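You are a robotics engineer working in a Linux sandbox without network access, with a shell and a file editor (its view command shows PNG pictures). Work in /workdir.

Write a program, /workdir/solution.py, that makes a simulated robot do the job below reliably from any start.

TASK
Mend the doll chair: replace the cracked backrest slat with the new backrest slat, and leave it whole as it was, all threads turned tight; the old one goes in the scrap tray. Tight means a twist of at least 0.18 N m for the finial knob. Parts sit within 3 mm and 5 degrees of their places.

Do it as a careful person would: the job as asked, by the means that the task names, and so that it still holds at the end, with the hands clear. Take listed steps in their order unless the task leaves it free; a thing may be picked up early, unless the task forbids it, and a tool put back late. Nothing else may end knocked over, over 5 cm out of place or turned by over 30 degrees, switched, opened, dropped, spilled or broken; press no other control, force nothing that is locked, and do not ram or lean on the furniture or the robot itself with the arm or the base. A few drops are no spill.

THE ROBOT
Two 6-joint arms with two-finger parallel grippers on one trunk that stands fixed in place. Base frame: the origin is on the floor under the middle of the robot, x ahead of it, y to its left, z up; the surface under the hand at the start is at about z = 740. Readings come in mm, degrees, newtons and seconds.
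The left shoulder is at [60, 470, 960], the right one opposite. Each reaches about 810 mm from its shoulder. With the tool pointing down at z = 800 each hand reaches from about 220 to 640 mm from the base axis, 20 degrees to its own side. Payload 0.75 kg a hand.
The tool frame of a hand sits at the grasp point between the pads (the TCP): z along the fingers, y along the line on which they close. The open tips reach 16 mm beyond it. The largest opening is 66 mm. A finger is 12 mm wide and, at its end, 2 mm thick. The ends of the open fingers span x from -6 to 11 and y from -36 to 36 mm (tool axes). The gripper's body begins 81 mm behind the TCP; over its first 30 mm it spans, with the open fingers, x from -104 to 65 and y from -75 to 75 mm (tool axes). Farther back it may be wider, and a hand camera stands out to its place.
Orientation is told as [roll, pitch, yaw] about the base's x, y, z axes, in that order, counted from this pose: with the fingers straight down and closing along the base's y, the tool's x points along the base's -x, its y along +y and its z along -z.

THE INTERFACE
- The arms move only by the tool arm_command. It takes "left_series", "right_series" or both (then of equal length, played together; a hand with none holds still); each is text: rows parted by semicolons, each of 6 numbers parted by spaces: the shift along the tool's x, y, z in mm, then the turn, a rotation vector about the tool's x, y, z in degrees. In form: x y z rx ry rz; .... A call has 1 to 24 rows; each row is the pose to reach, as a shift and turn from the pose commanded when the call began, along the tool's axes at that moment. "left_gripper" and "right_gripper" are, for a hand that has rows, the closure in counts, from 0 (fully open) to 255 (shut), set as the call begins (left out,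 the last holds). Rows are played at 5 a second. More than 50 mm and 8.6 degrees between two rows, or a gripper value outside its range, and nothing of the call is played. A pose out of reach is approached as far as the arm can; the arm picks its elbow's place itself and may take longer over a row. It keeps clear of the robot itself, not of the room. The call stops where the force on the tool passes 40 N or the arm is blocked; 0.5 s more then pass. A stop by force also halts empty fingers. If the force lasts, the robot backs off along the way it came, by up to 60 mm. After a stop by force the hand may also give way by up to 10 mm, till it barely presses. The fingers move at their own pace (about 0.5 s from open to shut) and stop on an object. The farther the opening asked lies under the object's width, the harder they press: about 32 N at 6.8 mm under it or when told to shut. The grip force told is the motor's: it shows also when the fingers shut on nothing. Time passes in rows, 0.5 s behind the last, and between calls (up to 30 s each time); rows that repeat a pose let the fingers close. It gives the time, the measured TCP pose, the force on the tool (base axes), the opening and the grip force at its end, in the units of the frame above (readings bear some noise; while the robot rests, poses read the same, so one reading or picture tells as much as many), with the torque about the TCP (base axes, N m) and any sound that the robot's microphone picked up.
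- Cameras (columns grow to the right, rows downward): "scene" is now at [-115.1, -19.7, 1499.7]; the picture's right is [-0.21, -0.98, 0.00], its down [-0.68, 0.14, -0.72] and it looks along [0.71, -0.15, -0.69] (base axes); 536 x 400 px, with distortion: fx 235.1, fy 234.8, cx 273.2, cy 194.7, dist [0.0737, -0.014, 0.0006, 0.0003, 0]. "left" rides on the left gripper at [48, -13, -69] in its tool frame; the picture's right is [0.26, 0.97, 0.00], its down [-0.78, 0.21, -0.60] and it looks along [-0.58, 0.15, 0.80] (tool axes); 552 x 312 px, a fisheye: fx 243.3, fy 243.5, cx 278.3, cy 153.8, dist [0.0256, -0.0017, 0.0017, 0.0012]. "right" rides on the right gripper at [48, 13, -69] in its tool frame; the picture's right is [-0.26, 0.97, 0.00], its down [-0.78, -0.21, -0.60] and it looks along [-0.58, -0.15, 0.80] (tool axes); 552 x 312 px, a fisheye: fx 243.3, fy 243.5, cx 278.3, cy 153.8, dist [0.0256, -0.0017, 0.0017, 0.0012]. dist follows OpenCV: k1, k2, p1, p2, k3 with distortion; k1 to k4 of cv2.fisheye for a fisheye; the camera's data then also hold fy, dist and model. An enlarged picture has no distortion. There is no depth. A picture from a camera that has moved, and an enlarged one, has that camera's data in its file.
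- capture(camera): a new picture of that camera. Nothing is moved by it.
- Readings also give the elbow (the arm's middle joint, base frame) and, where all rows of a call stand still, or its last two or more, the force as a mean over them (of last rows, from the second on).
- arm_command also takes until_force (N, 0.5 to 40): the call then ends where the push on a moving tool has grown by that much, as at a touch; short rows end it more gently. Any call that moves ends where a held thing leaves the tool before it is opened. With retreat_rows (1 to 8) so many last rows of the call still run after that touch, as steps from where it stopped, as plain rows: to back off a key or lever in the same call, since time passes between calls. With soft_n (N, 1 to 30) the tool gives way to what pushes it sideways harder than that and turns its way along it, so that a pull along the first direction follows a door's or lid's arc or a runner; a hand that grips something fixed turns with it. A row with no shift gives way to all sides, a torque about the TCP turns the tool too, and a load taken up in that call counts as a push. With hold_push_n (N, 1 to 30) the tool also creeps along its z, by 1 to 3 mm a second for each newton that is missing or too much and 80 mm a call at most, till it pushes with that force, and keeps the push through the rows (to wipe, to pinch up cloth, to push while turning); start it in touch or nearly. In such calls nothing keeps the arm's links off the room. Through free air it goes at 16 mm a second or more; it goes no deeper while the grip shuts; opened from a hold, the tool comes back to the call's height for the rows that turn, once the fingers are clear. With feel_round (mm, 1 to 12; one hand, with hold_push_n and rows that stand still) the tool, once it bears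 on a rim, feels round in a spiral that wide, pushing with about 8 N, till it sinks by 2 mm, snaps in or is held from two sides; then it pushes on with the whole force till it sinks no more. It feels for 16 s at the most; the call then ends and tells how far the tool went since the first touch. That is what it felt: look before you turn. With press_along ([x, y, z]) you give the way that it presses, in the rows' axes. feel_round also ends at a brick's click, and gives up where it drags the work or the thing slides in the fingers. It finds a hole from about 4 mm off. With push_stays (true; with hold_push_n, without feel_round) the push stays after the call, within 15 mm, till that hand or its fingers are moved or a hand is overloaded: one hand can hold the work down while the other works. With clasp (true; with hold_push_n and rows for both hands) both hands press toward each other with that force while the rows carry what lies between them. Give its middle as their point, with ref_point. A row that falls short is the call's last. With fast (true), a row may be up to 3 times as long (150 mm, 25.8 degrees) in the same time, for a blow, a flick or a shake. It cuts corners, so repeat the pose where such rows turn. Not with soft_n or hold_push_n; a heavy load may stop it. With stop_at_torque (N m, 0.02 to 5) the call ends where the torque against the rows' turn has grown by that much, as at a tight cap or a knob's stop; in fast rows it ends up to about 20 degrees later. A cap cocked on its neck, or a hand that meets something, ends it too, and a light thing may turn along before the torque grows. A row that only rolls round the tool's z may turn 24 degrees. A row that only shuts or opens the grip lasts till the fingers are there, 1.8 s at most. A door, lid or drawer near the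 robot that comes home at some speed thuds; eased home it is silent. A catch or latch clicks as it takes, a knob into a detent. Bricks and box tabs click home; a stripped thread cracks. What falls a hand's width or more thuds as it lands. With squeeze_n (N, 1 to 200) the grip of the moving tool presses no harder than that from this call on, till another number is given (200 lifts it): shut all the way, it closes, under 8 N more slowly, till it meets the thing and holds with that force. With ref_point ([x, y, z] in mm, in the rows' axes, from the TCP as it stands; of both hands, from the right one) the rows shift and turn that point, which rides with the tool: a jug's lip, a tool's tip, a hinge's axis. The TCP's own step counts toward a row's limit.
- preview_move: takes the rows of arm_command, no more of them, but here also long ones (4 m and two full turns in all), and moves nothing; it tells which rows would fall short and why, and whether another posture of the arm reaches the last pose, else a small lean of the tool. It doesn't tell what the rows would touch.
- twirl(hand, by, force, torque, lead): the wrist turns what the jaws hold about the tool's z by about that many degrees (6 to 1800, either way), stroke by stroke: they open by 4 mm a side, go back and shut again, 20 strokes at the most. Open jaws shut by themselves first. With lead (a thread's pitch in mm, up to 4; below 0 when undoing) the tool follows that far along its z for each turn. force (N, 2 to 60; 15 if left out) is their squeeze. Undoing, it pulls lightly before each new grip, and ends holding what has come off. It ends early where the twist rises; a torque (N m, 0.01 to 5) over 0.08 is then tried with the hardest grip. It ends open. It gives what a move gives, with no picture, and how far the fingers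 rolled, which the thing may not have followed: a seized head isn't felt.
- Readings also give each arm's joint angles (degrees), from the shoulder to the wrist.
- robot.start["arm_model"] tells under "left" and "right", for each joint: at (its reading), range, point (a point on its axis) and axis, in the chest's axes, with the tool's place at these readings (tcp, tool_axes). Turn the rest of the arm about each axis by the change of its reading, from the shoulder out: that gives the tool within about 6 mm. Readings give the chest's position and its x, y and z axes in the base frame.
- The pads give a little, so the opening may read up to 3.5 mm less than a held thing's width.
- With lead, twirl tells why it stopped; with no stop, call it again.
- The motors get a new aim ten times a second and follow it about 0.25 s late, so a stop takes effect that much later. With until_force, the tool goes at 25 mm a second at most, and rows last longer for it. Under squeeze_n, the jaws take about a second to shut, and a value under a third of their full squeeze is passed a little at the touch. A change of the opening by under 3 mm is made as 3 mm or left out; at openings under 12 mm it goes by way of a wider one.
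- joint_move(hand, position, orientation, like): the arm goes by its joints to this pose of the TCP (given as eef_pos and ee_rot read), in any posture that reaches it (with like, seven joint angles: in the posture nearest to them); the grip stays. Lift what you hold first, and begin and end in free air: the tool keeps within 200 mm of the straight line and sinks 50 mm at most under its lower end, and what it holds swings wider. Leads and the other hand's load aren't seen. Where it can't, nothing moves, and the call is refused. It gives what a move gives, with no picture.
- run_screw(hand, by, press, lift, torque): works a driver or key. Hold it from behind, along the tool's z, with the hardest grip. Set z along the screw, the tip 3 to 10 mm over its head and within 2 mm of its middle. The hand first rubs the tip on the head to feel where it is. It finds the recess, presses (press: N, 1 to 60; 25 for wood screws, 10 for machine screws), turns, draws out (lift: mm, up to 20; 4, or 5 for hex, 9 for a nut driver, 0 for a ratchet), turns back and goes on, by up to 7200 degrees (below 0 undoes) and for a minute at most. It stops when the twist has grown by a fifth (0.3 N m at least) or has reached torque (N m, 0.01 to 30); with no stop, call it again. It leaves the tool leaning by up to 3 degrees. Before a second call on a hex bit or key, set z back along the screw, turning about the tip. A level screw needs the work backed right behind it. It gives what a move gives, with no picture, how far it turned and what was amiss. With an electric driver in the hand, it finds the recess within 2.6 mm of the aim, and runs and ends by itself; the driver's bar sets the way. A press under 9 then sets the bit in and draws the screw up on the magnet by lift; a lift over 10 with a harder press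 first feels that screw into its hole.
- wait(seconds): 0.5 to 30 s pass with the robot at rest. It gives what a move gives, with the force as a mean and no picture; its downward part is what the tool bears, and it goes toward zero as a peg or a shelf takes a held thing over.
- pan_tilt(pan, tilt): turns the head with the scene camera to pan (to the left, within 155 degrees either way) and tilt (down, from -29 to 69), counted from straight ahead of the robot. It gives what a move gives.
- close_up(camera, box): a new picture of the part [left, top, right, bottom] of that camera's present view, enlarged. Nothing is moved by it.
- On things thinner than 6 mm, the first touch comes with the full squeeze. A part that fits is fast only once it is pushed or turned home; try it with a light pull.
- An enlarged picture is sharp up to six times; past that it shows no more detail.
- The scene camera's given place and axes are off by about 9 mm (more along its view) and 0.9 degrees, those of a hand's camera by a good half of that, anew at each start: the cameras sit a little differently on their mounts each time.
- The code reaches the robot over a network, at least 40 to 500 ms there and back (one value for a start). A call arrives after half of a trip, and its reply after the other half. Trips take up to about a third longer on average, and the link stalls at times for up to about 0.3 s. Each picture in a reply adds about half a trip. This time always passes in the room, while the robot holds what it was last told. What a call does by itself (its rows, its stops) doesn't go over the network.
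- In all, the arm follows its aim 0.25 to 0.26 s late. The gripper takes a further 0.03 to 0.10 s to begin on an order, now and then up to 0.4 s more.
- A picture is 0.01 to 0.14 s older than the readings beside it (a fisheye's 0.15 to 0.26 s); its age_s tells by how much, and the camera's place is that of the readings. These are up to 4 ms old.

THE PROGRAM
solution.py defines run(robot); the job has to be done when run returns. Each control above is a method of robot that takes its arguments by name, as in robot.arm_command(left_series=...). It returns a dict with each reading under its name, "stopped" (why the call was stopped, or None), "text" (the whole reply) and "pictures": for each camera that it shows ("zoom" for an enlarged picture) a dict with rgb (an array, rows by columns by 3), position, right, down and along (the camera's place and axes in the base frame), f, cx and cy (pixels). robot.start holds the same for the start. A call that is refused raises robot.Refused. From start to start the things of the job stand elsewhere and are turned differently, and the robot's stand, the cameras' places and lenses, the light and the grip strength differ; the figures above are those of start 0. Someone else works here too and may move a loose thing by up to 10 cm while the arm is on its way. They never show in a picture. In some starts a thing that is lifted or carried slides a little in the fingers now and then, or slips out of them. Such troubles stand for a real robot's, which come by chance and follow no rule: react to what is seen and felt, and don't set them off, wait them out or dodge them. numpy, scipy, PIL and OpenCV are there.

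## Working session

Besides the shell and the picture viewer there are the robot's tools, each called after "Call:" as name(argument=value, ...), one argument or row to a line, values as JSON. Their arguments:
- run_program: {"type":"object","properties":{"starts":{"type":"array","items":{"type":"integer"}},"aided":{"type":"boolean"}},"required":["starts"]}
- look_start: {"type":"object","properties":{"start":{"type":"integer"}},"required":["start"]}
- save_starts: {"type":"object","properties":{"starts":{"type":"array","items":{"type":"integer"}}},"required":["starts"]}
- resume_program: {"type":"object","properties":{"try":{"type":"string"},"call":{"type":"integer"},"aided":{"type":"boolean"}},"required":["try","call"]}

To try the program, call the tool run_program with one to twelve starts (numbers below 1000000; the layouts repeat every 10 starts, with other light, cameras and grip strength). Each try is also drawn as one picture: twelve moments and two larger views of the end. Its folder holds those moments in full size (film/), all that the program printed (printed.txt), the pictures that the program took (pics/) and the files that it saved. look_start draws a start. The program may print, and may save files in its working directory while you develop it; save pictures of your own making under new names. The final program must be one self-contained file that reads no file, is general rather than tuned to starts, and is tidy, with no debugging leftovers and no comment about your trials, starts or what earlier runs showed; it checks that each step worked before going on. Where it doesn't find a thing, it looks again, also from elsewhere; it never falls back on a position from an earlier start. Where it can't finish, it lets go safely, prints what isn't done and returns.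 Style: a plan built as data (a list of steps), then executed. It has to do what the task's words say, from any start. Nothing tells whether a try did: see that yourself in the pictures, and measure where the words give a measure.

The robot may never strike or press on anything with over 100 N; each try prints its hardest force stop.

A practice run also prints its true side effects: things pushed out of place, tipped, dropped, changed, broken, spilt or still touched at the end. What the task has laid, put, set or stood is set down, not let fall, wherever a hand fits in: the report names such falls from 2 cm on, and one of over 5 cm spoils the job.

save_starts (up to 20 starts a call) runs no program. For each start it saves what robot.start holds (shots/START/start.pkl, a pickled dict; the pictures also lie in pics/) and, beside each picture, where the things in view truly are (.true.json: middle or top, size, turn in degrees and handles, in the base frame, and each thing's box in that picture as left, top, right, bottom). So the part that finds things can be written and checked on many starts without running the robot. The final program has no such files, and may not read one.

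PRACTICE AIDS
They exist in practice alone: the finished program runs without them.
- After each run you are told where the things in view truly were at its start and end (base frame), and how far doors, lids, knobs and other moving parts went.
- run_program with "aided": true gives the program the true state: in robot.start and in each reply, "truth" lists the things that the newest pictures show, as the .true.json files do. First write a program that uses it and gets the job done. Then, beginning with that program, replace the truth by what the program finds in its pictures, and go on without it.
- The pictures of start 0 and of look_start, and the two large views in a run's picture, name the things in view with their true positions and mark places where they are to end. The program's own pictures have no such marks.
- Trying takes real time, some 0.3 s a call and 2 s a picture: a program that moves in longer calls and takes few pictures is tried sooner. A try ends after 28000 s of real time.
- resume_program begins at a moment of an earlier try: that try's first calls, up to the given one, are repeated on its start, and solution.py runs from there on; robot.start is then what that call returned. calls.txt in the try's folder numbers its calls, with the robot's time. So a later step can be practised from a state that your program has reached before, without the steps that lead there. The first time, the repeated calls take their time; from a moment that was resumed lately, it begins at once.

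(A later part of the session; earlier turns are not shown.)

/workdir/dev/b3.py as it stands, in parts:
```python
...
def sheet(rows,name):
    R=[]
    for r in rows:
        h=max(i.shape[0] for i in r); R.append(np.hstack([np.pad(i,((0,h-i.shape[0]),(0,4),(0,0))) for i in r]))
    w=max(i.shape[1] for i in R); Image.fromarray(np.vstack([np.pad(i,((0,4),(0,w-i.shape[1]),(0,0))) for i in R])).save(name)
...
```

```bash
cd /workdir && cat src/30_vision.py
```

```text
# ---------------------------------------------------------------- cameras

def given_pose(pic):
    axes = np.array([pic["right"], pic["down"], pic["along"]]).T
    return pose(Rotation.from_matrix(axes).as_matrix(), pic["position"])


def project(pic, X):
    """Pixels of points given in the camera's frame."""
    X = np.asarray(X, float).reshape(-1, 3)
    x, y = (X[:, :2] / np.maximum(X[:, 2:], 1e-3)).T
    k = pic.get("dist")
    if pic.get("model") == "fisheye":
        r = np.hypot(X[:, 0], X[:, 1]) + 1e-9
        t = np.arctan2(r, X[:, 2])
        bent = t * np.polyval([k[3], k[2], k[1], k[0], 1], t * t)
        x, y = X[:, 0] * bent / r, X[:, 1] * bent / r
    elif pic.get("model") == "radial":
        r2 = np.minimum(x * x + y * y, 3.0)
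        g = np.polyval([k[4], k[1], k[0], 1], r2)
        x, y = (x * g + 2 * k[2] * x * y + k[3] * (r2 + 2 * x * x),
                y * g + 2 * k[3] * x * y + k[2] * (r2 + 2 * y * y))
    return np.c_[pic["f"] * x + pic["cx"], pic.get("fy", pic["f"]) * y + pic["cy"]]


def rays(pic, uv):
    """Directions, in the camera's frame, of pixels of a picture without fisheye."""
    uv = np.asarray(uv, float).reshape(-1, 2)
    d = np.c_[(uv - [pic["cx"], pic["cy"]]) / pic["f"], np.ones(len(uv))]
    for _ in range(12):
        d[:, :2] += 0.8 * (uv - project(pic, d)) / pic["f"]
    return unit(d)


def features(pic):
    """Blueness, brightness and redness of each pixel, as logarithms, so that steps do not depend on the light."""
    if "features" not in pic:
        pic["colour"] = pic["rgb"].astype(np.float32)
        log = np.log(cv2.GaussianBlur(pic["colour"], (0, 0), 0.8) + 12)
        pic["features"] = np.dstack([log[..., 2] - log[..., 0], log.mean(2), log[..., 0] - log[..., 1]])
    return pic["features"]


def sample(image, uv):
    uv = uv.astype(np.float32)
    return cv2.remap(image, uv[..., 0], uv[..., 1], cv2.INTER_LINEAR, borderMode=cv2.BORDER_REPLICATE)


# ---------------------------------------------------------------- fitting shapes to pictures
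# A scene is a dict: name -> (solids, pose). A view is (picture, camera pose, scene, names to follow).

def cast(scene, origin, dirs):
    """Distance to, kind of and name of the first thing that each ray meets."""
    best = np.full(len(dirs), np.inf)
    kind = np.full(len(dirs), BACKGROUND)
    who = np.full(len(dirs), "", object)
    for name, (solids, T) in scene.items():
        o, d = xf(inv(T), origin), dirs @ T[:3, :3]
        for solid in solids:
            slope = d @ solid.planes[:, :3].T
            slope[slope == 0] = 1e-12
            t = -(solid.planes[:, :3] @ o + solid.planes[:, 3]) / slope
            near = np.where(slope < 0, t, -np.inf).max(1)
            far = np.where(slope > 0, t, np.inf).min(1)
            hit = (near < far) & (near > 0) & (near < best)
            best[hit], kind[hit], who[hit] = near[hit], solid.kind, name
    return best, kind, who


def contrast(inside, outside):
    """Weights on the features whose sum rises from the outside of an edge to its inside."""
    w = np.zeros((len(inside), 3))
    wood = (inside == OAK) | (inside == PALE)
    w[inside == BLUE] = (1.0, 0.0, -0.5)
    w[wood] = (-0.3, 0.7, 0.0)
    w[wood & (outside == BLUE)] = (-1.0, 0.3, 0.0)
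    w[(inside == PALE) & (outside == OAK)] = (1.0, 0.3, -1.0)
    w[(inside == OAK) & (outside == PALE)] = (-1.0, -0.3, 1.0)
    w[inside == RED] = (0.0, 0.0, 1.0)
    w[inside == DARK] = (0.0, -0.7, 0.0)
    return w


class Outline:
    """The points of a thing's outline that a camera should see, and the edges found for them."""

    def __init__(self, pic, C, scene, name, spacing=5.0):
        solids, T = scene[name]
        self.pic, self.name = pic, name
        eye = xf(inv(T), C[:3, 3])
        rows = [self.along(solid, eye, spacing / pic["f"]) for solid in solids if solid.track]
        rows = np.vstack(rows)
        P, along, out, kind = rows[:, :3], rows[:, 3:6], rows[:, 6:9], rows[:, 9].astype(int)
        reach = np.linalg.norm(P - eye, axis=1)
        pixel = reach[:, None] / pic["f"]
        _, inside, who = cast(scene, C[:3, 3], unit(xf(T, P - (0.3 + pixel) * out) - C[:3, 3]))
        depth, outside, _ = cast(scene, C[:3, 3], unit(xf(T, P + (1.2 + pixel) * out) - C[:3, 3]))
        seen = inv(C) @ T
        uv = project(pic, xf(seen, P))
        ok = (who == name) & (inside == kind) & (outside != kind) & (depth > reach - 4)
        ok &= (xf(seen, P)[:, 2] > 20) & (uv > 4).all(1) & (uv < np.array(pic["rgb"].shape[1::-1]) - 5).all(1)
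        self.P, self.uv, self.weights = P[ok], uv[ok], contrast(kind[ok], outside[ok])
        self.t = unit(project(pic, xf(seen, self.P + 0.5 * along[ok])) - self.uv)
        self.n = self.t[:, ::-1] * [1, -1]
        self.n *= np.sign(((project(pic, xf(seen, self.P + 0.5 * out[ok])) - self.uv) * self.n).sum(1))[:, None]

    @staticmethod
    def along(solid, eye, spacing):
        """Rows of point, direction, outward normal and kind along the silhouette of one solid."""
        a, b, n1, n2 = solid.edges.transpose(1, 0, 2)
        sil = (((eye - a) * n1).sum(1) > 0) != (((eye - a) * n2).sum(1) > 0)
        a, b, n1, n2 = a[sil], b[sil], n1[sil], n2[sil]
        length, t, view = np.linalg.norm(b - a, axis=1), unit(b - a), (a + b) / 2 - eye
        across = np.cross(t, view)
        out = unit(across) * np.sign((across * (n1 + n2)).sum(1))[:, None]
        trim = np.minimum(1.5 * solid.bevel, 0.25 * length)
        span = length - 2 * trim
        count = (span * np.linalg.norm(across, axis=1) / (view * view).sum(1) / spacing + 0.5).astype(int)
        e = np.repeat(np.arange(len(a)), count)
        u = (np.arange(len(e)) - np.repeat(np.cumsum(count) - count, count) + 0.5) / count[e]
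        first = a + solid.bevel * (out - (n1 + n2) / (1 + (n1 * n2).sum(1))[:, None])
        return np.c_[first[e] + (trim[e] + u * span[e])[:, None] * t[e], t[e], out[e], np.full(len(e), solid.kind)]

    def seek(self, reach):
        """Finds each point's edge within `reach` pixels along its normal, to a fraction of a pixel."""
        R = int(np.ceil(reach))
        s = np.arange(-R - 5, R + 5.1)
        grid = self.uv[:, None] + s[None, :, None] * self.n[:, None]
        feat = sum(sample(features(self.pic), grid + k * self.t[:, None]) for k in (-1.5, 0, 1.5)) / 3
        colour = sum(sample(self.pic["colour"], grid + k * self.t[:, None]) for k in (-1.5, -0.5, 0.5, 1.5)) / 4
        level = (feat * self.weights[:, None]).sum(2)
        step = level[:, 4:-6] - level[:, 6:-4]
        wide = np.pad(step, ((0, 0), (1, 1)), constant_values=np.inf)
        step = step * ((step >= wide[:, :-2]) & (step >= wide[:, 2:]))
        k = np.argmax(np.minimum(step, 0.3) * (1 - 0.6 * np.abs(s[5:-5]) / R), 1)
        i = np.arange(len(k))
        window = colour[i[:, None], k[:, None] + np.arange(1, 10)]
        change = window[:, 1:3].mean(1) - window[:, 6:8].mean(1)
        slope = np.maximum(((window[:, :-1] - window[:, 1:]) * change[:, None]).sum(2), 0) + 1e-6
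        x, at = np.arange(8) - 3.5, np.zeros(len(k))
        for _ in range(3):
            mass = slope ** 2 * np.exp(-0.5 * ((x - at[:, None]) / 1.5) ** 2)
            at = (mass * x).sum(1) / mass.sum(1)
        self.found = self.uv + (s[k + 5] + at)[:, None] * self.n
        self.trust = np.clip((step[i, k] - 0.03) / 0.12, 0, 1) * (np.abs(at) < 2.5)

    def miss(self, C, scene):
        seen = project(self.pic, xf(inv(C) @ scene[self.name][1], self.P))
        return ((seen - self.found) * self.n).sum(1)


class Fit:
    """Finds the parameters x, about 0 within sigma, for which views(x) agree with the pictures' edges."""

    def __init__(self, views, sigma, reaches=(8, 5, 3, 3), x=None, spacing=5.0):
        sigma = np.asarray(sigma, float)
        self.x = np.zeros(len(sigma)) if x is None else np.array(x, float)
        self.information = np.diag(sigma ** -2)
        self.tally = {}
        for reach in reaches:
            lines = [(i, Outline(pic, C, scene, name, spacing))
                     for i, (pic, C, scene, names) in enumerate(views(self.x)) for name in names]
            lines = [(i, line) for i, line in lines if len(line.P)]
            if not lines:
                return
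            for _, line in lines:
                line.seek(reach)

            def misses(x):
                now = views(x)
                return np.concatenate([line.miss(*now[i][1:3]) for i, line in lines])

            trust = np.concatenate([line.trust for _, line in lines])
            r = misses(self.x)
            J = np.array([(misses(self.x + d) - r) / 0.01 for d in 0.01 * np.eye(len(sigma))]).T
            step = np.zeros(len(sigma))
            for scale in np.maximum(reach / np.array([1.5, 2, 3, 4, 5]), 0.6):
                w = trust / (1 + ((r + J @ step) / scale) ** 2) ** 2 / scale ** 2
                self.information = J.T @ (w[:, None] * J) + np.diag(sigma ** -2)
                step = -np.linalg.solve(self.information, J.T @ (w * r) + self.x / sigma ** 2)
            self.x = self.x + step
        now = views(self.x)
        for i, line in lines:
            good = (np.abs(line.miss(*now[i][1:3])) < 1.2) & (line.trust > 0.2)
            self.tally[i, line.name] = np.array([good.sum(), len(good)])

    def agreement(self, name=None):
        """The share of outline points that lie on an edge; 0 where too few of them are in view."""
        good, total = sum((t for (_, n), t in self.tally.items() if name in (None, n)), np.zeros(2))
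        return good / total if total >= 12 else 0.0


def slide(pic, C, scene, names, span, rolls=(0,), cells=12):
    """Slides and rolls an outline over the picture, up to span pixels. Returns score, points before and after."""
    lines = [Outline(pic, C, scene, name, 7.0) for name in names]
    uv, n, weights = (np.vstack([getattr(line, a) for line in lines]) for a in ("uv", "n", "weights"))
    if len(uv) < 8:
        return -1.0, uv, uv
    cell = span / cells
    feat = cv2.GaussianBlur(features(pic), (0, 0), cell * 0.5)
    steps = np.arange(-cells, cells + 1) * cell
    shifts = np.array([(a, b) for a in steps for b in steps])[:, None]
    best = (-1.0, uv, uv)
    for roll in rolls:
        R = rz(roll)[:2, :2]
        u, m = (uv - uv.mean(0)) @ R.T + uv.mean(0), n @ R.T * max(1.5, cell)
        rise = sample(feat, u - m + shifts) - sample(feat, u + m + shifts)
        score = np.clip((rise * weights).sum(2), -0.1, 0.3).mean(1)
        if score.max() > best[0]:
            best = (score.max(), uv, u + shifts[np.argmax(score)])
    return best


def orbit(C, v, about):
    """The camera at C, shifted by v[:3] and turned by v[3:6] about a point."""
    return shift(*about) @ se3(v) @ shift(*-np.asarray(about)) @ C


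def place_camera(pic, C, scene, names, about, doubt):
    """The camera pose at which the named things look as they do; C may be off by `doubt` degrees."""
    starts = [C]
    if doubt > 1:
        _, before, after = slide(pic, C, scene, names, np.radians(doubt) * pic["f"], np.linspace(-0.7, 0.7, 5) * doubt)
        if len(before) >= 8:
            starts = [C @ pose(Rotation.align_vectors(rays(pic, before), rays(pic, after))[0].as_matrix())]
    best = None
    for reaches in ((12, 8, 5, 3, 3), (22, 16, 12, 8, 5, 3, 3), (6, 5, 4, 3, 3)):
        fit = Fit(lambda x: [(pic, orbit(starts[0], x, about), scene, names)], [25] * 3 + [6] * 3, reaches)
        if best is None or fit.agreement() > best.agreement():
            best = fit
        if best.agreement() > 0.8:
            break
    return orbit(starts[0], best.x, about), best
```

```bash
cd /workdir && cat src/40_arm.py && cat dev/harness.py dev/dbg.py dev/load.py
```

```text
# ---------------------------------------------------------------- the arms

JOINTS = [0, 1, 3, 4, 5, 6]  # the readings' third joint does not move
STICK = np.array([0.30, 0.50, 0.42, 0.33, 0.15, 0.30])  # how far a command must lead a joint to move it
SAG = np.array([0.0, -0.25, -0.05, 0.0, -0.1, 0.0])  # first guess of the lead that holds a joint still


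class Trouble(Exception):
    """A step did not work."""


class Arm:
    """One arm. Poses given to it and told by it are true ones: readings corrected by `offsets`."""

    def __init__(self, robot, hand):
        self.robot, self.hand, self.reply = robot, hand, robot.start
        model, chest = robot.start["arm_model"][hand], np.array(robot.start["chest position"])
        self.zero, self.limits = np.array(model["at"])[JOINTS], np.array(model["range"])[JOINTS]
        self.points, self.axes = np.array(model["point"])[JOINTS] + chest, unit(np.array(model["axis"])[JOINTS])
        self.tool = pose(Rotation.from_matrix(np.array(model["tool_axes"]).T).as_matrix(), model["tcp"] + chest)
        self.offsets, self.sag, self.trace = np.zeros(6), SAG.copy(), []
        self.take(robot.start)
        self.commanded = self.read
        self.lens = robot.start["pictures"][hand]
        self.mount = self.given_mount = inv(self.read) @ given_pose(self.lens)
        self.goal = self.pose

    def chain(self, q):
        """Tool pose, joint axes and points on them at the joint angles q."""
        T, axes, points = EYE, [], []
        for axis, point, angle in zip(self.axes, self.points, q - self.zero):
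            axes.append(T[:3, :3] @ axis)
            points.append(xf(T, point))
            R = rot(axis * angle)
            T = T @ pose(R, point - R @ point)
        return T @ self.tool, np.array(axes), np.array(points)

    def solve(self, T, q):
        """Joint angles near q for the tool pose T, and how far they miss it."""
        for _ in range(40):
            F, axes, points = self.chain(q)
            miss = np.r_[T[:3, 3] - F[:3, 3], 3.5 * rotvec(T[:3, :3] @ F[:3, :3].T)]
            if np.abs(miss).max() < 1e-3:
                break
            J = np.vstack([np.radians(np.cross(axes, F[:3, 3] - points)).T, 3.5 * axes.T])
            step = np.linalg.solve(J.T @ J + 1e-3 * np.eye(6), J.T @ miss)
            q = q + step * min(1.0, 20 / np.abs(step).max())
        return q, np.abs(miss).max()

    def angles(self, T, near=None):
        """Joint readings at which the tool is truly at T; None where it is out of reach."""
        q, miss = self.solve(T, (self.q if near is None else near) + self.offsets)
        q = q - self.offsets
        inside = (q > self.limits[:, 0] + 2).all() and (q < self.limits[:, 1] - 2).all() and q[2] > 14 and q[1] > -20
        return q if miss < 0.1 and inside else None

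    def take(self, reply):
        self.reply = reply
        R = Rotation.from_euler("xyz", self.reading("ee_rot"), degrees=True).as_matrix() @ DOWN
        self.read = pose(R, self.reading("eef_pos"))
        self.q = self.solve(self.read, np.array(self.reading("joint angles"))[JOINTS])[0]
        return reply

    def reading(self, name):
        return self.reply[f"{self.hand}_{name}"]

    @property
    def pose(self):
        return self.chain(self.q + self.offsets)[0]

    def play(self, joint_rows, opening=None, **options):
        """Commands a series of joint readings. Returns why it was stopped, or None."""
        for first in range(0, len(joint_rows), 24):
            poses = [self.chain(q)[0] for q in joint_rows[first:first + 24]]
            rows = [" ".join(f"{v:.3f}" for v in six(inv(self.commanded) @ T)) for T in poses]
            options[f"{self.hand}_series"] = "; ".join(rows)
            if opening is not None:
                options[f"{self.hand}_gripper"] = int(round(255 * (1 - np.clip(opening, 0, 66) / 66)))
            self.take(self.robot.arm_command(**options))
            self.commanded = poses[-1]
            if self.reply["stopped"]:
                self.resync()
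                return self.reply["stopped"]
        return None

    def resync(self):
        """After a call that chose its own last pose."""
        self.commanded, self.goal = self.read, self.pose

    def path(self, poses, step, turn):
        """Joint readings along straight lines from the present goal through the poses."""
        A, rows = self.goal, [self.angles(self.goal)]
        rows[0] = self.q if rows[0] is None else rows[0]
        for B in poses:
            far, angle = gap(A, B)
            count = max(1, int(np.ceil(max(far / step, angle / turn))))
            for k in range(1, count + 1):
                rows.append(self.angles(between(A, B, k / count), rows[-1]))
                if rows[-1] is None:
                    raise Trouble(f"the {self.hand} arm does not reach {np.round(B[:3, 3])}")
            A = B
        return np.array(rows)

    def move(self, *poses, step=30.0, turn=6.0, rest=2, **options):
        """Moves in straight lines, leading each joint by its friction."""
        q = self.path(poses, step, turn)
        rows = q[1:] + self.sag + STICK * np.clip(np.diff(q, axis=0) / 0.05, -1, 1)
        self.goal = poses[-1]
        why = self.play(list(rows) + [rows[-1]] * min(rest, 1) + [q[-1] + self.sag] * max(rest - 1, 0), **options)
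        if why:
            raise Trouble(f"the {self.hand} arm was stopped: {why}")

    def settle(self, T=None, within=0.5, tries=6):
        """Brings the tool to rest at T. Friction makes a joint lag by the same amount each time that it arrives
        from the same side, so a short run-up is repeated and its command corrected."""
        self.goal = self.goal if T is None else T
        target = self.path([self.goal], 30, 6)[-1]
        lower = self.solve(shift(z=-1) @ self.goal, target + self.offsets)[0] - self.offsets
        side = np.where(lower - target < -0.02, -1.0, 1.0)
        lead = self.sag + side * STICK * 0.8
        for k in range(tries):
            back = side * (2 * STICK + 0.4)
            self.play([target + lead - u * back for u in (1, 1, 0.5, 0, 0)])
            far, angle = gap(self.pose, self.goal)
            self.trace.append(round(float(far), 2))
            if far < within and angle < within:
                break
            lead += (target - self.q) * (1.0 if k == 0 else 0.6)
        self.lead = lead
        return far


import types, os
class Tape:
    def __init__(s, robot, n=0): s.r, s.n, s.start, s.log = robot, n, robot.start, []; s.Refused = robot.Refused
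    def __getattr__(s, name):
        def call(**kw):
            r = getattr(s.r, name)(**kw); s.n += 1; s.log.append((s.n, name, kw, r)); return r
        return call
def staged(robot, stages, resume=None):
    J = types.SimpleNamespace(); first = 0; J.robot = Tape(robot)
    if resume:
        st = pickle.load(open(f'/workdir/runs/{resume[0]}/state_{resume[1]}.pkl', 'rb')); J.robot.n = st.pop('n')
        for k, v in st.items():
            if k in ('a', 'l'):
                arm = Arm.__new__(Arm); arm.__dict__.update(v); arm.robot = J.robot; v = arm
            setattr(J, k, v)
    try:
        for f in stages:
            f(J)
            st = {k: ({x: y for x, y in vars(v).items() if x != 'robot'} if isinstance(v, Arm) else v) for k, v in vars(J).items() if k != 'robot'}
            st['n'] = J.robot.n; pickle.dump(st, open(f'state_{f.__name__}.pkl', 'wb')); print('== after', f.__name__, 'call', J.robot.n)
    finally:
        for n, name, kw, r in J.robot.log:
            for p in r.get('pictures', {}).values(): p.pop('features', 0); p.pop('colour', 0)
        pickle.dump(J.robot.log, open('log.pkl', 'wb'))
import pickle
from PIL import Image
np.set_printoptions(precision=2, suppress=True, linewidth=160)
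def draw(pic, C, scene, names, k=1):
    im = cv2.resize(pic['rgb'], None, fx=k, fy=k, interpolation=cv2.INTER_CUBIC) if k != 1 else pic['rgb'].copy()
    im = np.ascontiguousarray(im)
    for n in names:
        sc = dict(scene)
        if not any(s.track for s in scene[n][0]): sc[n] = ([Solid(s.points, s.kind) for s in scene[n][0]], scene[n][1])
        for u in Outline(pic, C, sc, n, 4.0 / k).uv:
            u = np.round((u + 0.5) * k - 0.5).astype(int); im[u[1], u[0]] = (0, 255, 0)
    return im
def truth(r, name):
    t = r['truth']; t = t['things'] if isinstance(t, dict) else t
    return [x for x in t if x['name'] == name]
def slim(p): return {k: v for k, v in p.items() if k not in ('features', 'colour')}
import glob
for f in sorted(glob.glob('/workdir/src/*.py'))+['/workdir/dev/dbg.py']: exec(compile(open(f).read(),f,'exec'))
```

```bash
cd /workdir && cat dev/e7.py dev/e9.py dev/e10.py dev/e11.py dev/e13.py dev/b3.py
```

```text
ABOUT=np.array([0,-40,150.])
CORNERS=np.array([[x,y,z] for x in(-95,95) for y,z in((14,275),(-142,0),(-142,120),(14,0))])
def whole(W): return dict(chair=(CHAIR,W),rail=(RAIL,W@shift(z=221)),k0=(KNOB,W@shift(75,0,241)),k1=(KNOB,W@shift(-75,0,241)),up=(SLAT,W@shift(z=197)),low=(SLAT,W@shift(z=151)))
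def zoom(robot,cam,lens,C,pts,pad=6):
    uv=project(lens,xf(inv(C),pts)); h,w=lens['rgb'].shape[:2]
    lo=np.clip(uv.min(0)-pad,0,[w-20,h-20]); hi=np.clip(uv.max(0)+pad,lo+15,[w-1,h-1])
    return robot.close_up(camera=cam,box=[int(v) for v in (*lo,*hi)])['pictures']['zoom']
def aim(a,target,yaw,pitch,roll,dist,ray=(0,-.15,1)):
    R=rz(yaw)@rot((0,-pitch,0))@DOWN@rot((roll,0,0))
    return pose(R,np.array(target)-R@xf(a.mount,unit(np.array(ray,float))*dist))
def tips(op): return np.array([[x,s*(op/2+3),z] for x,z in((10,18),(-3,18),(-6,2),(12,2)) for s in(-1,1)])
def solve_cal(a,views,W,fing=None):
    def f(x):
        Wc=shift(x[0],x[1],x[3])@W@pose(rz(x[2])); X=a.given_mount@se3(x[4:10]); r=[]
        for q,C,L in views:
            P=inv(Wc)@a.chain(q+x[10:])[0]@X
            r.append(L@six(shift(*-ABOUT)@P@inv(C)@shift(*ABOUT)))
        if fing is not None: r.append(fing[1]@(x[4:10]-fing[0]))
        return np.r_[np.concatenate(r),x/[100,100,30,1,6,6,6,.6,.6,.6,.01,.6,.8,4,4,4]]
    s=least_squares(f,np.zeros(16),loss='soft_l1'); x=s.x
    a.offsets=x[10:]; a.mount=a.given_mount@se3(x[4:10]); a.goal=a.pose
    print('cal',x[:4],x[4:10],x[10:],'res',np.linalg.norm(s.fun[:6*len(views)].reshape(-1,6),axis=1))
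    return shift(x[0],x[1],x[3])@W@pose(rz(x[2])),x[4:10]
def calibrate(robot,a,W):
    views=[];pics=[]
    for yaw,pitch,roll,dist,op in [(0,10,0,330,66),(-20,15,10,300,66),(20,30,-15,300,50),(60,10,15,330,50),(100,20,-12,300,66),(125,10,10,300,40),(60,15,-10,280,66)]:
        for d in range(dist,420,15):
            T=aim(a,xf(W,ABOUT),yaw,pitch,roll,d)
            if T[2,3]>1050 and a.angles(T) is not None: break
        else: print('skip',yaw); continue
        try: a.move(T,step=40,turn=8,rest=3,opening=op)
        except Trouble as e: print(e); continue
        print('err',six(inv(a.goal)@a.pose),end=' ')
        op=a.reading('opening')
        C=a.pose@a.mount
        p=zoom(robot,a.hand,a.lens,C,np.vstack([xf(W,CORNERS),xf(a.pose,tips(op))]),14)
        sc=whole(EYE); F=fingers(op)
        C,fit=place_camera(p,inv(W)@C,sc,['chair','rail'],ABOUT,8)
        sc['fingers']=(F,C@inv(a.mount))
        C,fit=place_camera(p,C,sc,['chair','rail'],ABOUT,0)
        cov=np.linalg.inv(fit.information)+np.diag(np.repeat([.3,.08],3)**2)
        print('view',yaw,round(fit.agreement(),2))
        if fit.agreement()>.7: views.append((a.q.copy(),C,np.linalg.cholesky(np.linalg.inv(cov)).T))
        pics.append((p,op))
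    W,x=solve_cal(a,views,W)
    ends=[[finger(s,op,20,True) for s in(-1,1)]+[finger(s,op,40,False) for s in(-1,1)] for p,op in pics]
    hide=[[box((-40,40),(-60,60),(-30,-1),DARK,track=False)] for p,op in pics]
    fit=Fit(lambda v:[(p,a.given_mount@se3(x+v),dict(f=(e,EYE)),['f']) for (p,op),e,h in zip(pics,ends,hide)],[2,2,2,.4,.4,.4],(14,10,6,4,3),spacing=3)
    print('fingers',fit.agreement(),fit.x)
    cov=np.linalg.inv(fit.information); 
    k=np.zeros((6,6)); about=xf(inv(a.given_mount),[4,0,12])
    W,x=solve_cal(a,views,W,(x+fit.x,np.linalg.cholesky(np.linalg.inv(4*cov+np.diag(np.repeat([.15,.05],3)**2))).T))
    return W,views
def show(a,tag=''):
    r=a.reply;print(tag,r['time'],'p',a.pose[:3,3],'err',six(inv(a.goal)@a.pose),'F',a.reading('ft_force'),a.reading('torque'),'op',a.reading('opening'),a.reading('finger_force'),r['stopped'] or '')
def tr(r,*names):
    for n in names:
        for t in truth(r,n): print('   truth',n,t['centre'],t['yaw'],t['tilt'])
def ungl(robot):
    l=Arm(robot,'left'); l.move(pose(DOWN,(300,330,1130)),step=45,turn=8); return l
def szoom(J,pts,pad=10): return zoom(J.robot,'scene',J.sl,given_pose(J.sl),pts,pad)
def lookchair(J,W,names=('chair','rail'),sc=None,doubt=4):
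    a=J.a; C=a.pose@a.mount; op=a.reading('opening')
    p=zoom(J.robot,'right',a.lens,C,xf(W,CORNERS),14)
    sc=dict(sc or whole(EYE)); Cr,fit=place_camera(p,inv(W)@C,sc,list(names),ABOUT,doubt)
    sc['fingers']=(fingers(op),Cr@inv(a.mount))
    Cr,fit=place_camera(p,Cr,sc,list(names),ABOUT,0)
    Wn=C@inv(Cr); print('look',round(fit.agreement(),2),Wn[:3,3],yaw_of(Wn),tilt_of(Wn))
    c=xf(Wn,(0,0,220)); return flat(c[0],c[1],yaw_of(Wn),W[2,3])
def fine(a,T=None,n=3):
    a.goal=a.goal if T is None else T
    a.settle(within=.7,tries=n); print('settle',a.trace); a.trace=[]
def cal(J):
    J.a=Arm(J.robot,'right'); J.l=ungl(J.robot); J.sl=slim(J.robot.start['pictures']['scene'])
    t=truth(J.robot.start,'crest rail')[0]
    J.W,J.views=calibrate(J.robot,J.a,flat(*t['centre'][:2],t['yaw'])); J.W0=J.W
def carry(J):
    a,W=J.a,J.W
    H=pose(rot((0,8,0))@rz(180)@DOWN,(0,0,237)); G=W@H
    a.move(G@shift(z=-45),opening=50); show(a,'above')
    a.move(G,step=10); show(a,'at')
    a.move(G,opening=0,rest=5); show(a,'shut')
    a.move(shift(z=28)@G,step=6); show(a,'up')
    N=flat(385,-150,-195,W[2,3])
    a.move(shift(z=28)@N@H,step=15,turn=6); show(a,'there')
    tr(J.robot.capture(camera='scene'),'doll chair','crest rail')
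    a.move(N@H,step=4); show(a,'down')
    a.move(a.goal,opening=50,rest=4)
    a.move(a.goal@shift(z=-50),opening=66); show(a,'off')
    tr(J.robot.capture(camera='scene'),'doll chair','crest rail')
    a.move(aim(a,xf(N,ABOUT),60,10,0,300),step=40,turn=8,rest=3)
    J.W=lookchair(J,N)
def observer(J,back=260,z=300,target=(0,0,215),side=0):
    l=J.l; eye=xf(J.W,(side,-back,z)); f=unit(xf(J.W,target)-eye); r=unit(np.cross(f,(0,0,1)))
    C=pose(np.array([r,np.cross(f,r),f]).T,eye)
    l.move(C@inv(l.mount@pose(rot((17,0,0)))),step=45,turn=8,opening=66); show(l,'left')
def lzoom(J,pts,pad=20): return zoom(J.robot,'left',J.l.lens,J.l.pose@J.l.mount,pts,pad)
TOP=np.array([[x,0,z] for x in(-100,100) for z in(120,300)])
def knob(J):
    a,W=J.a,J.W
    observer(J); J.robot.capture(camera='left'); lzoom(J,xf(W,TOP))
    G=W@pose(rz(270)@DOWN,(75,0,262))
    a.move(shift(z=45)@G,opening=45); J.robot.capture(camera='right')
    a.move(G,step=10); fine(a); show(a,'at'); lzoom(J,xf(W,TOP)); J.robot.capture(camera='right')
def undo(J):
    a=J.a
    for k in range(4):
        r=a.take(J.robot.twirl(hand='right',by=-360,lead=-2,force=25)); print(r['text'].split('head pan')[1]); show(a,'tw')
        tr(J.robot.capture(camera='scene'),'doll chair','finial knob'); lzoom(J,xf(J.W,TOP))
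        if a.reading('finger_force')>5: break
FAST=[True]
def roll(a,q,frm,to,wait,step,opening=None):
    if not FAST[0]: step=23.9
    n=int(np.ceil(abs(to-frm)/step)); ang=[0]*wait+list(np.linspace(0,to-frm,n+1)[1:])
    kw={} if opening is None else dict(right_gripper=int(255*(1-opening/66)))
    if step>24: kw['fast']=True
    try: a.take(a.robot.arm_command(right_series='; '.join(f'0 0 0 0 0 {v:.2f}' for v in ang),**kw))
    except a.robot.Refused as e:
        print('refused',e); assert FAST[0]; FAST[0]=False; return roll(a,q,frm,to,wait,step,opening)
    a.commanded=a.commanded@pose(rz(to-frm))
def undo(J):
    a=J.a; a.move(shift(z=4)@a.goal,opening=40); fine(a)
    q=a.angles(a.goal)+a.lead; print('q',q,a.q)
    top=q[5]+45*np.floor((170-q[5])/45); at=q[5]
    for k in range(10):
        roll(a,q,at,top,2,35,opening=38)
        at=top-315 if top-315>-172 else top-270
        if k==0:
            roll(a,q,top,top,4,24,opening=0); show(a,'shut')
            for j in range(6): roll(a,q,top-3*j,top-3*j-3,0,24); print(j,a.q[5]-(top-3*j-3),a.reading('torque'),a.reading('opening'))
            roll(a,q,top-18,at,0,35)
        else: roll(a,q,top,at,3,35,opening=0)
        print(k,a.reply['time'],a.pose[:3,3],a.q[5]-at,a.reading('ft_force'),a.reading('torque'),a.reading('opening'),a.reply['text'].split('head pan')[1][22:])
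        r=J.robot.close_up(camera='left',box=[310,0,370,60]); t=min(truth(r,'finial knob'),key=lambda t:t['centre'][0]); print('      ',t['centre'],t['yaw'],t['tilt'],[(t['centre'],t['yaw']) for t in truth(r,'crest rail')])
    J.q=q; J.at=at
def snap(J,tag,pts,cams=('left',)):
    for c in cams:
        arm=J.l if c=='left' else J.a
        p=zoom(J.robot,c,arm.lens,arm.pose@arm.mount,pts,8)
        J.shots.append((tag,c,slim(p),arm.pose@arm.mount,J.W,J.a.pose,J.a.reading('opening')))
def regleft(J,W,sc=None,names=('chair','rail')):
    l=J.l; p=lzoom(J,xf(W,CORNERS),25); C,fit=place_camera(p,inv(W)@l.pose@l.mount,sc or whole(EYE),list(names),ABOUT,12)
    l.mount=inv(l.pose)@W@C; print('left',fit.agreement())
def tool(a,p,yaw,period=180):
    c=[(abs(q[5]),k) for k in np.arange(yaw-360,yaw+361,period) for q in [a.angles(pose(rz(k)@DOWN,p),np.r_[a.q[:5],np.clip(a.q[0]-wrap(k),-170,170)])] if q is not None]
    return pose(rz(min(c)[1])@DOWN,p)
def unwind(a,T):
    P=a.goal; want=wrap(np.degrees(np.arctan2(T[1,3]+470,T[0,3]-60))-yaw_of(T@pose(DOWN))); 
    roll(a,None,a.q[5],want,0,23.9); a.goal=a.goal@pose(rz(want-a.angles(a.goal,a.q)[5])) if 0 else pose(a.pose[:3,:3],P[:3,3])
def parkknob(J,spot):
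    a=J.a; a.goal=a.pose; up=a.pose[2,3]-J.W[2,3]-247
    a.move(shift(z=35)@a.goal,step=5); show(a,'lifted')
    c=a.pose[:3,3]; snap(J,'held knob',np.array([c+[dx,0,dz] for dx in(-20,20) for dz in(-65,25)]))
    T=pose(DOWN,(*spot,1040)); unwind(a,T)
    a.move(T,pose(DOWN,(*spot,740+up+15)),step=40,turn=8); a.move(pose(DOWN,(*spot,740+up)),step=5); show(a,'put')
    a.move(a.goal,opening=55,rest=3); a.move(shift(z=30)@a.goal); snap(J,'knob on table',np.array([[spot[0]+dx,spot[1]+dy,760] for dx in(-25,25) for dy in(-25,25)]),['right'])
    a.move(pose(DOWN,(*spot,1060)),step=45,opening=66)
def relook(J,W,drop):
    a=J.a; sc={k:v for k,v in whole(EYE).items() if k not in drop}; names=[n for n in('chair','rail') if n in sc]
    a.move(aim(a,xf(W,ABOUT),60,10,0,300),step=40,turn=8,rest=3,opening=66)
    J.W=lookchair(J,W,names,sc,8); regleft(J,J.W,sc,names)
def first(J):
    FAST[0]=False; J.shots=[]; parkknob(J,(330,-520))
    relook(J,shift(-1,7)@J.W@pose(rz(5)),['k0'])
    snap(J,'stud',xf(J.W,[[x,0,z] for x in(55,95) for z in(225,265)]),['left','right'])
def second(J):
    a,W=J.a,J.W
    G=W@pose(rz(270)@DOWN,(-75,0,270))
    a.move(shift(z=40)@G,opening=40); a.move(G,step=10); fine(a,n=2)
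    snap(J,'knob',xf(J.W,[[x,0,z] for x in(-55,-95) for z in(235,280)]),['right'])
    q=a.angles(a.goal); top=q[5]+45*np.floor((170-q[5])/45); at=q[5]; top2=top
    for k in range(9):
        roll(a,q,at,top,2,23.9,opening=38); at=top-315 if top-315>-172 else top-270
        roll(a,q,top,at,3,23.9,opening=0); print(k,top,at,a.reading('torque'),a.reading('opening'))
    tr(J.robot.capture(camera='scene'),'crest rail','finial knob')
    parkknob(J,(400,-520)); relook(J,W,['k0','k1'])
def take(J,z,spot,bottom,lift,tag,floor=740,yaw=0):
    a,W=J.a,J.W; G=tool(a,xf(W,(0,0,z)),yaw_of(W))
    a.move(shift(z=275+30-z)@G,opening=42); a.move(G,step=12); fine(a,n=2); a.move(G,opening=0,rest=4); show(a,'grip')
    a.move(shift(z=lift)@G,step=4); show(a,'lifted'); tr(J.robot.capture(camera='scene'),'doll chair',tag)
    snap(J,'held '+tag,xf(W,[[x,0,z] for x in(-100,100) for z in(200,320)]))
    a.move(shift(z=30)@a.goal,pose(rz(yaw)@DOWN,(*spot,1050)),pose(rz(yaw)@DOWN,(*spot,floor+z-bottom+15)),step=40,turn=8); a.move(shift(z=-16)@a.goal,step=5); show(a,'put')
    a.move(a.goal,opening=55,rest=3); a.move(shift(z=90)@a.goal,opening=66); snap(J,tag+' on table',np.array([[spot[0]+dx,spot[1]+dy,760] for dx in(-95,95) for dy in(-35,35)]),['right'])
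    a.move(pose(DOWN,(*spot,1060)),step=45,opening=66)
def rail(J):
    take(J,243,(545,-525),221,45,'crest rail'); relook(J,J.W,['k0','k1','rail'])
    a=J.a
    for sx,yaw,pitch in((1,60,10),(1,-10,30),(-1,120,20),(-1,40,35)):
        T=aim(a,xf(J.W,(70*sx,0,225)),yaw,pitch,0,150,(0,-.1,1))
        try: a.move(T,step=40,turn=8,rest=3)
        except Trouble as e: print(e); continue
        snap(J,'post',xf(J.W,[[sx*x,y,z] for x in(50,90) for y in(-15,15) for z in(205,252)]),['right'])
        snap(J,'all',xf(J.W,CORNERS),['right'])
    for sx in(1,-1): snap(J,'post',xf(J.W,[[sx*x,0,z] for x in(50,95) for z in(205,255)]))
def upper(J):
    take(J,212,(430,-465),174,90,'backrest slat'); relook(J,J.W,['k0','k1','rail','up'])
    a=J.a
    for sx,yaw,pitch in((1,-10,30),(-1,120,20),(1,165,0)):
        T=aim(a,xf(J.W,(70*sx,0,225)),yaw,pitch,0,150,(0,-.1,1))
        try: a.move(T,step=40,turn=8,rest=3)
        except Trouble as e: print(e); continue
        snap(J,'post',xf(J.W,[[sx*x,y,z] for x in(50,90) for y in(-15,15) for z in(205,252)]),['right'])
        snap(J,'all',xf(J.W,CORNERS),['right'])
def run(robot): staged(robot,[second,rail,upper],('016_start6','first'))
def tight(J):
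    a,l,W=J.a,J.l,J.W; FAST[0]=False
    p=lzoom(J,xf(W,CORNERS),25); C,fit=place_camera(p,inv(W)@l.pose@l.mount,whole(EYE),['chair','rail'],ABOUT,12)
    fix=W@C@inv(l.pose@l.mount); print('left',fit.agreement(),six(inv(l.pose)@fix@l.pose))
    P=inv(fix)@W@pose(rz(90)@rot((0,-40,0))@rz(180)@DOWN,(0,-112,106+13))
    print(inv(W)@fix@P)
    l.move(shift(z=110)@P,shift(z=15)@P,opening=0,step=30); show(l,'over')
    d=[float(v) for v in -l.commanded[2,:3]]
    l.take(J.robot.arm_command(left_series='0 0 0 0 0 0;'*11+'0 0 0 0 0 0',hold_push_n=12,push_stays=True,press_along=d)); show(l,'press'); print(l.reply['text'].split('head pan')[1][22:])
    J.robot.capture(camera='scene')
    a.move(shift(z=7)@a.goal,opening=40); show(a)
    roll(a,None,0,0,4,24,opening=0); base=a.q[5]; c=0
    def st(d):
        nonlocal c
        c+=d; roll(a,None,0,d,0,24); print(c,round(a.q[5]-base,1),a.reading('torque')[2],a.reading('opening'),a.reply['text'].split('head pan')[1][22:].strip(),end=' | ')
    for d in [-1.5]*6+[-3]*4+[-30]: st(d)
    tr(J.robot.capture(camera='scene'),'crest rail','finial knob')
    for d in [10,10]+[3]*24:
        st(d)
    print(); tr(J.robot.capture(camera='scene'),'crest rail','finial knob'); show(l)
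def run(robot): staged(robot,[tight],('013_start6','knob'))
exec(open('/workdir/dev/load.py').read())
exec(open('/workdir/dev/e7.py').read())
S=pickle.load(open('runs/017_start6/state_upper.pkl','rb'))['shots']
def rect(p,C,o,u,v,ur,vr,k,grid=5):
    us=np.arange(ur[0],ur[1],1/k); vs=np.arange(vr[1],vr[0],-1/k)
    P=np.array(o)+us[None,:,None]*np.array(u)+vs[:,None,None]*np.array(v)
    uv=project(p,xf(inv(C),P.reshape(-1,3))).reshape(len(vs),len(us),2)
    im=np.ascontiguousarray(sample(p['rgb'],uv))
    for a in range(int(np.ceil(ur[0]/grid))*grid,int(ur[1]),grid):
        for b in range(int(np.ceil(vr[0]/grid))*grid,int(vr[1]),grid): cv2.drawMarker(im,(int(round((a-ur[0])*k)),int(round((vr[1]-b)*k))),(0,160,0),cv2.MARKER_CROSS,4)
        if a%10==0: cv2.putText(im,str(a),(int((a-ur[0])*k)-8,10),0,.35,(255,0,0))
    for b in range(int(np.ceil(vr[0]/10))*10,int(vr[1]),10): cv2.putText(im,str(b),(0,int((vr[1]-b)*k)+4),0,.35,(255,0,0))
    return im
def sheet(rows,name):
    R=[]
    for r in rows:
        h=max(i.shape[0] for i in r); R.append(np.hstack([np.pad(i,((0,h-i.shape[0]),(0,4),(0,0))) for i in r]))
    w=max(i.shape[1] for i in R); Image.fromarray(np.vstack([np.pad(i,((0,4),(0,w-i.shape[1]),(0,0))) for i in R])).save(name)
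if __name__=='__main__':
    sc=dict(chair=(CHAIR,EYE)); row=[]
    for i,sx in((23,-1),(25,1),(13,-1)):
        _,_,p,C,W,_,_=S[i+1]; Cr,fit=place_camera(p,inv(W)@C,sc,['chair'],ABOUT,0); print(i,fit.agreement(),six(inv(inv(W)@C)@Cr))
        row.append(rect(S[i][2],Cr,(0,0,221),(sx,0,0),(0,1,0),(54,94),(-18,18),10))
    _,_,p,C,W,_,_=S[3]; row.append(rect(p,inv(W)@C,(0,0,241),(1,0,0),(0,1,0),(62,98),(-18,18),10))
    r2=[]
    _,_,p,C,W,_,_=S[19]; r2.append(rect(p,inv(W)@C,(0,-6,0),(1,0,0),(0,0,1),(-78,78),(250,315),6))
    _,_,p,C,W,_,_=S[17]; r2.append(rect(p,inv(W)@C,(0,0,0),(1,0,0),(0,0,1),(55,95),(214,254),10))
    r3=[]
    _,_,p,C,W,_,_=S[7]; r3.append(rect(p,inv(W)@C,(0,-7,0),(1,0,0),(0,0,1),(-100,100),(250,300),5))
    log=pickle.load(open('runs/013_start6/log.pkl','rb')); st=pickle.load(open('runs/013_start6/state_carry.pkl','rb'))
    p=[r for n,name,kw,r in log if name=='close_up' and kw['camera']=='left'][0]['pictures']['zoom']
    Cr,fit=place_camera(p,inv(st['W'])@given_pose(p),whole(EYE),['chair','rail'],ABOUT,12); print(fit.agreement())
    r3.append(rect(p,Cr,(0,0,0),(1,0,0),(0,0,1),(55,95),(236,280),10))
    sheet([row,r2,r3],'pics/s.png')
```

View /workdir/start0/pics/000_scene.png

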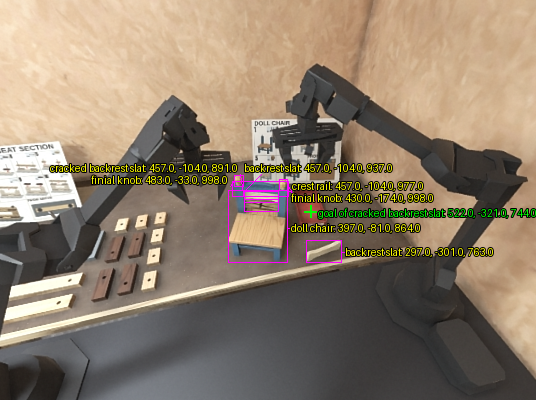

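```bash
cd /workdir && cat > dev/c1.py <<'E'
exec(open('/workdir/dev/b3.py').read().split("if __name__")[0])
rows=[];r=[]
for s in (10,11,12,13,18,19):
    lens,z,t=pickle.load(open(f'runs/021_start{s}/area.pkl','rb'))
    print(z['rgb'].shape,z['f'],z['cx'],z['cy'],z['position'],z['along'])
    r.append(z['rgb'])
    if len(r)==2: rows.append(r); r=[]
sheet(rows,'pics/s.png')
print(t)
for i,s in enumerate(S): print(i,s[0],s[1],s[2]['rgb'].shape,round(s[2]['f']))
E
python3 dev/c1.py; cat runs/017_start6/printed.txt | head -60
```

```text
(396, 536, 3) 541.7 260.1 174.4 [-126.9  -29.2 1492.4] [ 0.6  -0.22 -0.77]
(396, 536, 3) 542.1 259.7 174.3 [-127.1  -29.2 1492.2] [ 0.6  -0.22 -0.77]
(396, 536, 3) 542.4 259.2 174.0 [-127.   -29.1 1492.3] [ 0.6  -0.22 -0.77]
(396, 536, 3) 540.1 259.3 173.8 [-126.9  -29.2 1492.4] [ 0.6  -0.22 -0.77]
(396, 536, 3) 540.1 258.9 174.8 [-126.8  -29.1 1492.4] [ 0.6  -0.22 -0.77]
(396, 536, 3) 540.9 260.1 173.5 [-127.   -29.3 1492.3] [ 0.6  -0.22 -0.77]
[{'name': 'doll chair', 'centre': [365.0, -66.0, 864.0], 'size': [184.0, 156.0, 249.0], 'yaw': -80.0, 'tilt': 0, 'foot_top_z': [740.0, 989.0]}, {'name': 'backrest slat', 'centre': [305.0, -254.0, 763.0], 'size': [136.0, 12.0, 46.0], 'yaw': -104.0, 'tilt': 0, 'foot_top_z': [740.0, 786.0]}, {'name': 'backrest slat', 'centre': [428.0, -56.0, 937.0], 'size': [136.0, 12.0, 46.0], 'yaw': -80.0, 'tilt': 0, 'foot_top_z': [914.0, 960.0]}, {'name': 'crest rail', 'centre': [428.0, -56.0, 977.0], 'size': [188.0, 28.0, 32.0], 'yaw': -80.0, 'tilt': 0, 'foot_top_z': [961.0, 992.0]}, {'name': 'finial knob', 'centre': [415.0, 18.0, 998.0], 'size': [28.0, 28.0, 34.0], 'yaw': -80.0, 'tilt': 0, 'foot_top_z': [981.0, 1015.0]}, {'name': 'finial knob', 'centre': [440.0, -130.0, 998.0], 'size': [28.0, 28.0, 34.0], 'yaw':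 -80.0, 'tilt': 0, 'foot_top_z': [981.0, 1015.0]}, {'name': 'cracked backrest slat', 'centre': [428.0, -56.0, 891.0], 'size': [136.0, 12.0, 46.0], 'yaw': -80.0, 'tilt': 0, 'foot_top_z': [868.0, 914.0]}, {'name': 'doll scrap', 'top': [486.0, -326.0, 744.0], 'size': [104.0, 194.0], 'yaw': -95.0}, {'name': 'long spacer', 'centre': [348.0, 373.0, 750.0], 'size': [100.0, 38.0, 20.0], 'yaw': -180.0, 'tilt': 0, 'foot_top_z': [740.0, 760.0]}, {'name': 'short spacer', 'centre': [322.0, 302.0, 750.0], 'size': [60.0, 38.0, 20.0], 'yaw': 0.0, 'tilt': 0, 'foot_top_z': [740.0, 760.0]}, {'name': 'scrap tray', 'centre': [486.0, -326.0, 755.0], 'size': [110.0, 200.0, 30.0], 'yaw': -95.0, 'tilt': 0, 'foot_top_z': [740.0, 770.0]}, {'name': 'long spacer', 'centre': [346.0, 444.0, 750.0], 'size': [100.0, 38.0, 20.0], 'yaw': 1.0, 'tilt': 0, 'foot_top_z': [740.0, 760.0]}, {'name': 'short spacer', 'centre': [414.0, 301.0, 750.0], 'size': [60.0, 38.0, 20.0], 'yaw': 2.0, 'tilt': 0, 'foot_top_z': [740.0, 760.0]}, {'name': 'long spacer', 'centre': [484.0, 372.0, 750.0], 'size': [100.0, 38.0, 20.0], 'yaw': -1.0, 'tilt': 0, 'foot_top_z': [740.0, 760.0]}, {'name': 'long spacer', 'centre': [482.0, 443.0, 750.0], 'size': [100.0, 38.0, 20.0], 'yaw': 179.0, 'tilt': 0, 'foot_top_z': [740.0, 760.0]}, {'name': 'short spacer', 'centre': [506.0, 302.0, 750.0], 'size': [60.0, 38.0, 20.0], 'yaw': -1.0, 'tilt': 0, 'foot_top_z': [740.0, 760.0]}]
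0 held knob left (552, 552, 3) 1362
1 knob on table right (552, 552, 3) 825
2 stud left (552, 552, 3) 1750
3 stud right (552, 552, 3) 1618
4 knob right (552, 552, 3) 1006
5 held knob left (552, 552, 3) 1525
6 knob on table right (552, 552, 3) 910
7 held crest rail left (552, 552, 3) 493
8 crest rail on table right (552, 552, 3) 561
9 post right (552, 552, 3) 1027
10 all right (552, 552, 3) 387
11 post right (552, 552, 3) 1070
12 all right (552, 552, 3) 437
13 post right (552, 552, 3) 1100
14 all right (552, 552, 3) 372
15 post right (552, 552, 3) 1078
16 all right (552, 552, 3) 129
17 post left (552, 552, 3) 1652
18 post left (552, 552, 3) 1582
19 held backrest slat left (552, 552, 3) 496
20 backrest slat on table right (552, 552, 3) 616
21 post right (552, 552, 3) 1059
22 all right (552, 552, 3) 438
23 post right (552, 552, 3) 1099
24 all right (552, 552, 3) 368
25 post right (552, 552, 3) 1035
26 all right (552, 552, 3) 381
settle [5.98, 0.44]
0 139.7693249253452 -130.2306750746548 [-0.3, 0.06, -0.05] 26.6
1 139.7693249253452 -130.2306750746548 [-0.32, 0.12, -0.06] 26.6
2 139.7693249253452 -130.2306750746548 [-0.14, 0.02, -0.04] 26.6
3 139.7693249253452 -130.2306750746548 [-0.18, 0.16, -0.09] 25.8
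4 139.7693249253452 -130.2306750746548 [-0.02, 0.04, -0.06] 25.5
5 139.7693249253452 -130.2306750746548 [-0.12, 0.15, -0.04] 25.1
6 139.7693249253452 -130.2306750746548 [-0.23, 0.18, -0.06] 24.7
7 139.7693249253452 -130.2306750746548 [-0.21, 0.17, -0.07] 24.7
8 139.7693249253452 -130.2306750746548 [0.0, -0.14, -0.05] 24.7
   truth crest rail [396.0, -162.0, 977.0] 168.0 0
   truth finial knob [469.0, -178.0, 1004.0] 54.0 1
   truth finial knob [333.0, -528.0, 757.0] -150.0 0
lifted 257.9 p [ 462.07 -159.45 1051.27] err [ 2.5  -1.87  0.77 -0.1   0.27 -0.07] F [3.5, 2.5, 0.4] [0.02, 0.08, 0.01] op 24.7 33.2 
put 266.6 p [ 402.16 -517.17  772.16] err [-2.16  2.83 -1.21 -0.58 -0.35  0.33] F [-1.1, -0.6, -0.5] [-0.03, -0.06, -0.02] op 24.7 33.6 
look 0.91 [ 384.33 -147.21  739.  ] 169.18543508725097 0.10190612882305619
left 0.9140625
== after second call 125
settle [1.01, 0.46]
grip 287.4 p [ 383.42 -147.43  981.97] err [ 0.46 -0.31  0.08  0.17  0.08  0.08] F [-2.4, -1.0, 0.0] [0.08, -0.05, -0.05] op 27.0 32.7 
lifted 290.9 p [ 385.01 -146.37 1022.64] err [-0.9   1.02  4.4   0.57 -0.16 -0.12] F [3.2, 1.9, -0.2] [-0.02, 0.03, 0.01] op 27.0 32.7 
   truth doll chair [410.0, -99.0, 864.0] 168.0 0
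   truth crest rail [398.0, -162.0, 1017.0] 168.0 1
put 298.4 p [ 545.92 -521.08  762.5 ] err [-0.92  3.92 -1.5  -0.54  0.03  0.06] F [-3.0, 0.9, 5.2] [-0.09, 0.07, -0.01] op 27.0 32.7 
look 0.89 [ 384.36 -146.95  739.19] 169.2211690753392 0.1525184610997564
left 0.9024390243902439
== after rail call 156
settle [3.0, 3.37]
grip 336.5 p [ 385.35 -146.41  953.15] err [-1.45  0.66 -2.1  -0.12 -0.42 -0.2 ] F [0.0, 0.1, 2.6] [0.07, 0.1, 0.03] op 10.6 33.2 
lifted 343.0 p [ 385.27 -146.63 1038.93] err [-1.42  0.43  2.12  0.69 -0.15  0.01] F [0.6, 0.7, 0.1] [-0.03, 0.04, 0.02] op 10.6 32.7 
   truth doll chair [410.0, -99.0, 864.0] 168.0 0
   truth backrest slat [297.0, -308.0, 763.0] -70.0 0
   truth backrest slat [396.0, -162.0, 1023.0] 168.0 1
put 350.0 p [ 431.41 -463.26  779.91] err [-1.41  1.74 -2.91 -0.5  -0.25  0.3 ] F [-3.1, -0.6, 6.1] [-0.03, 0.14, -0.05] op 10.6 32.7 
look 0.9 [ 384.29 -146.94  739.13] 169.2668761298297 0.07855291131458919
left 0.8959276018099548
== after upper call 183
```

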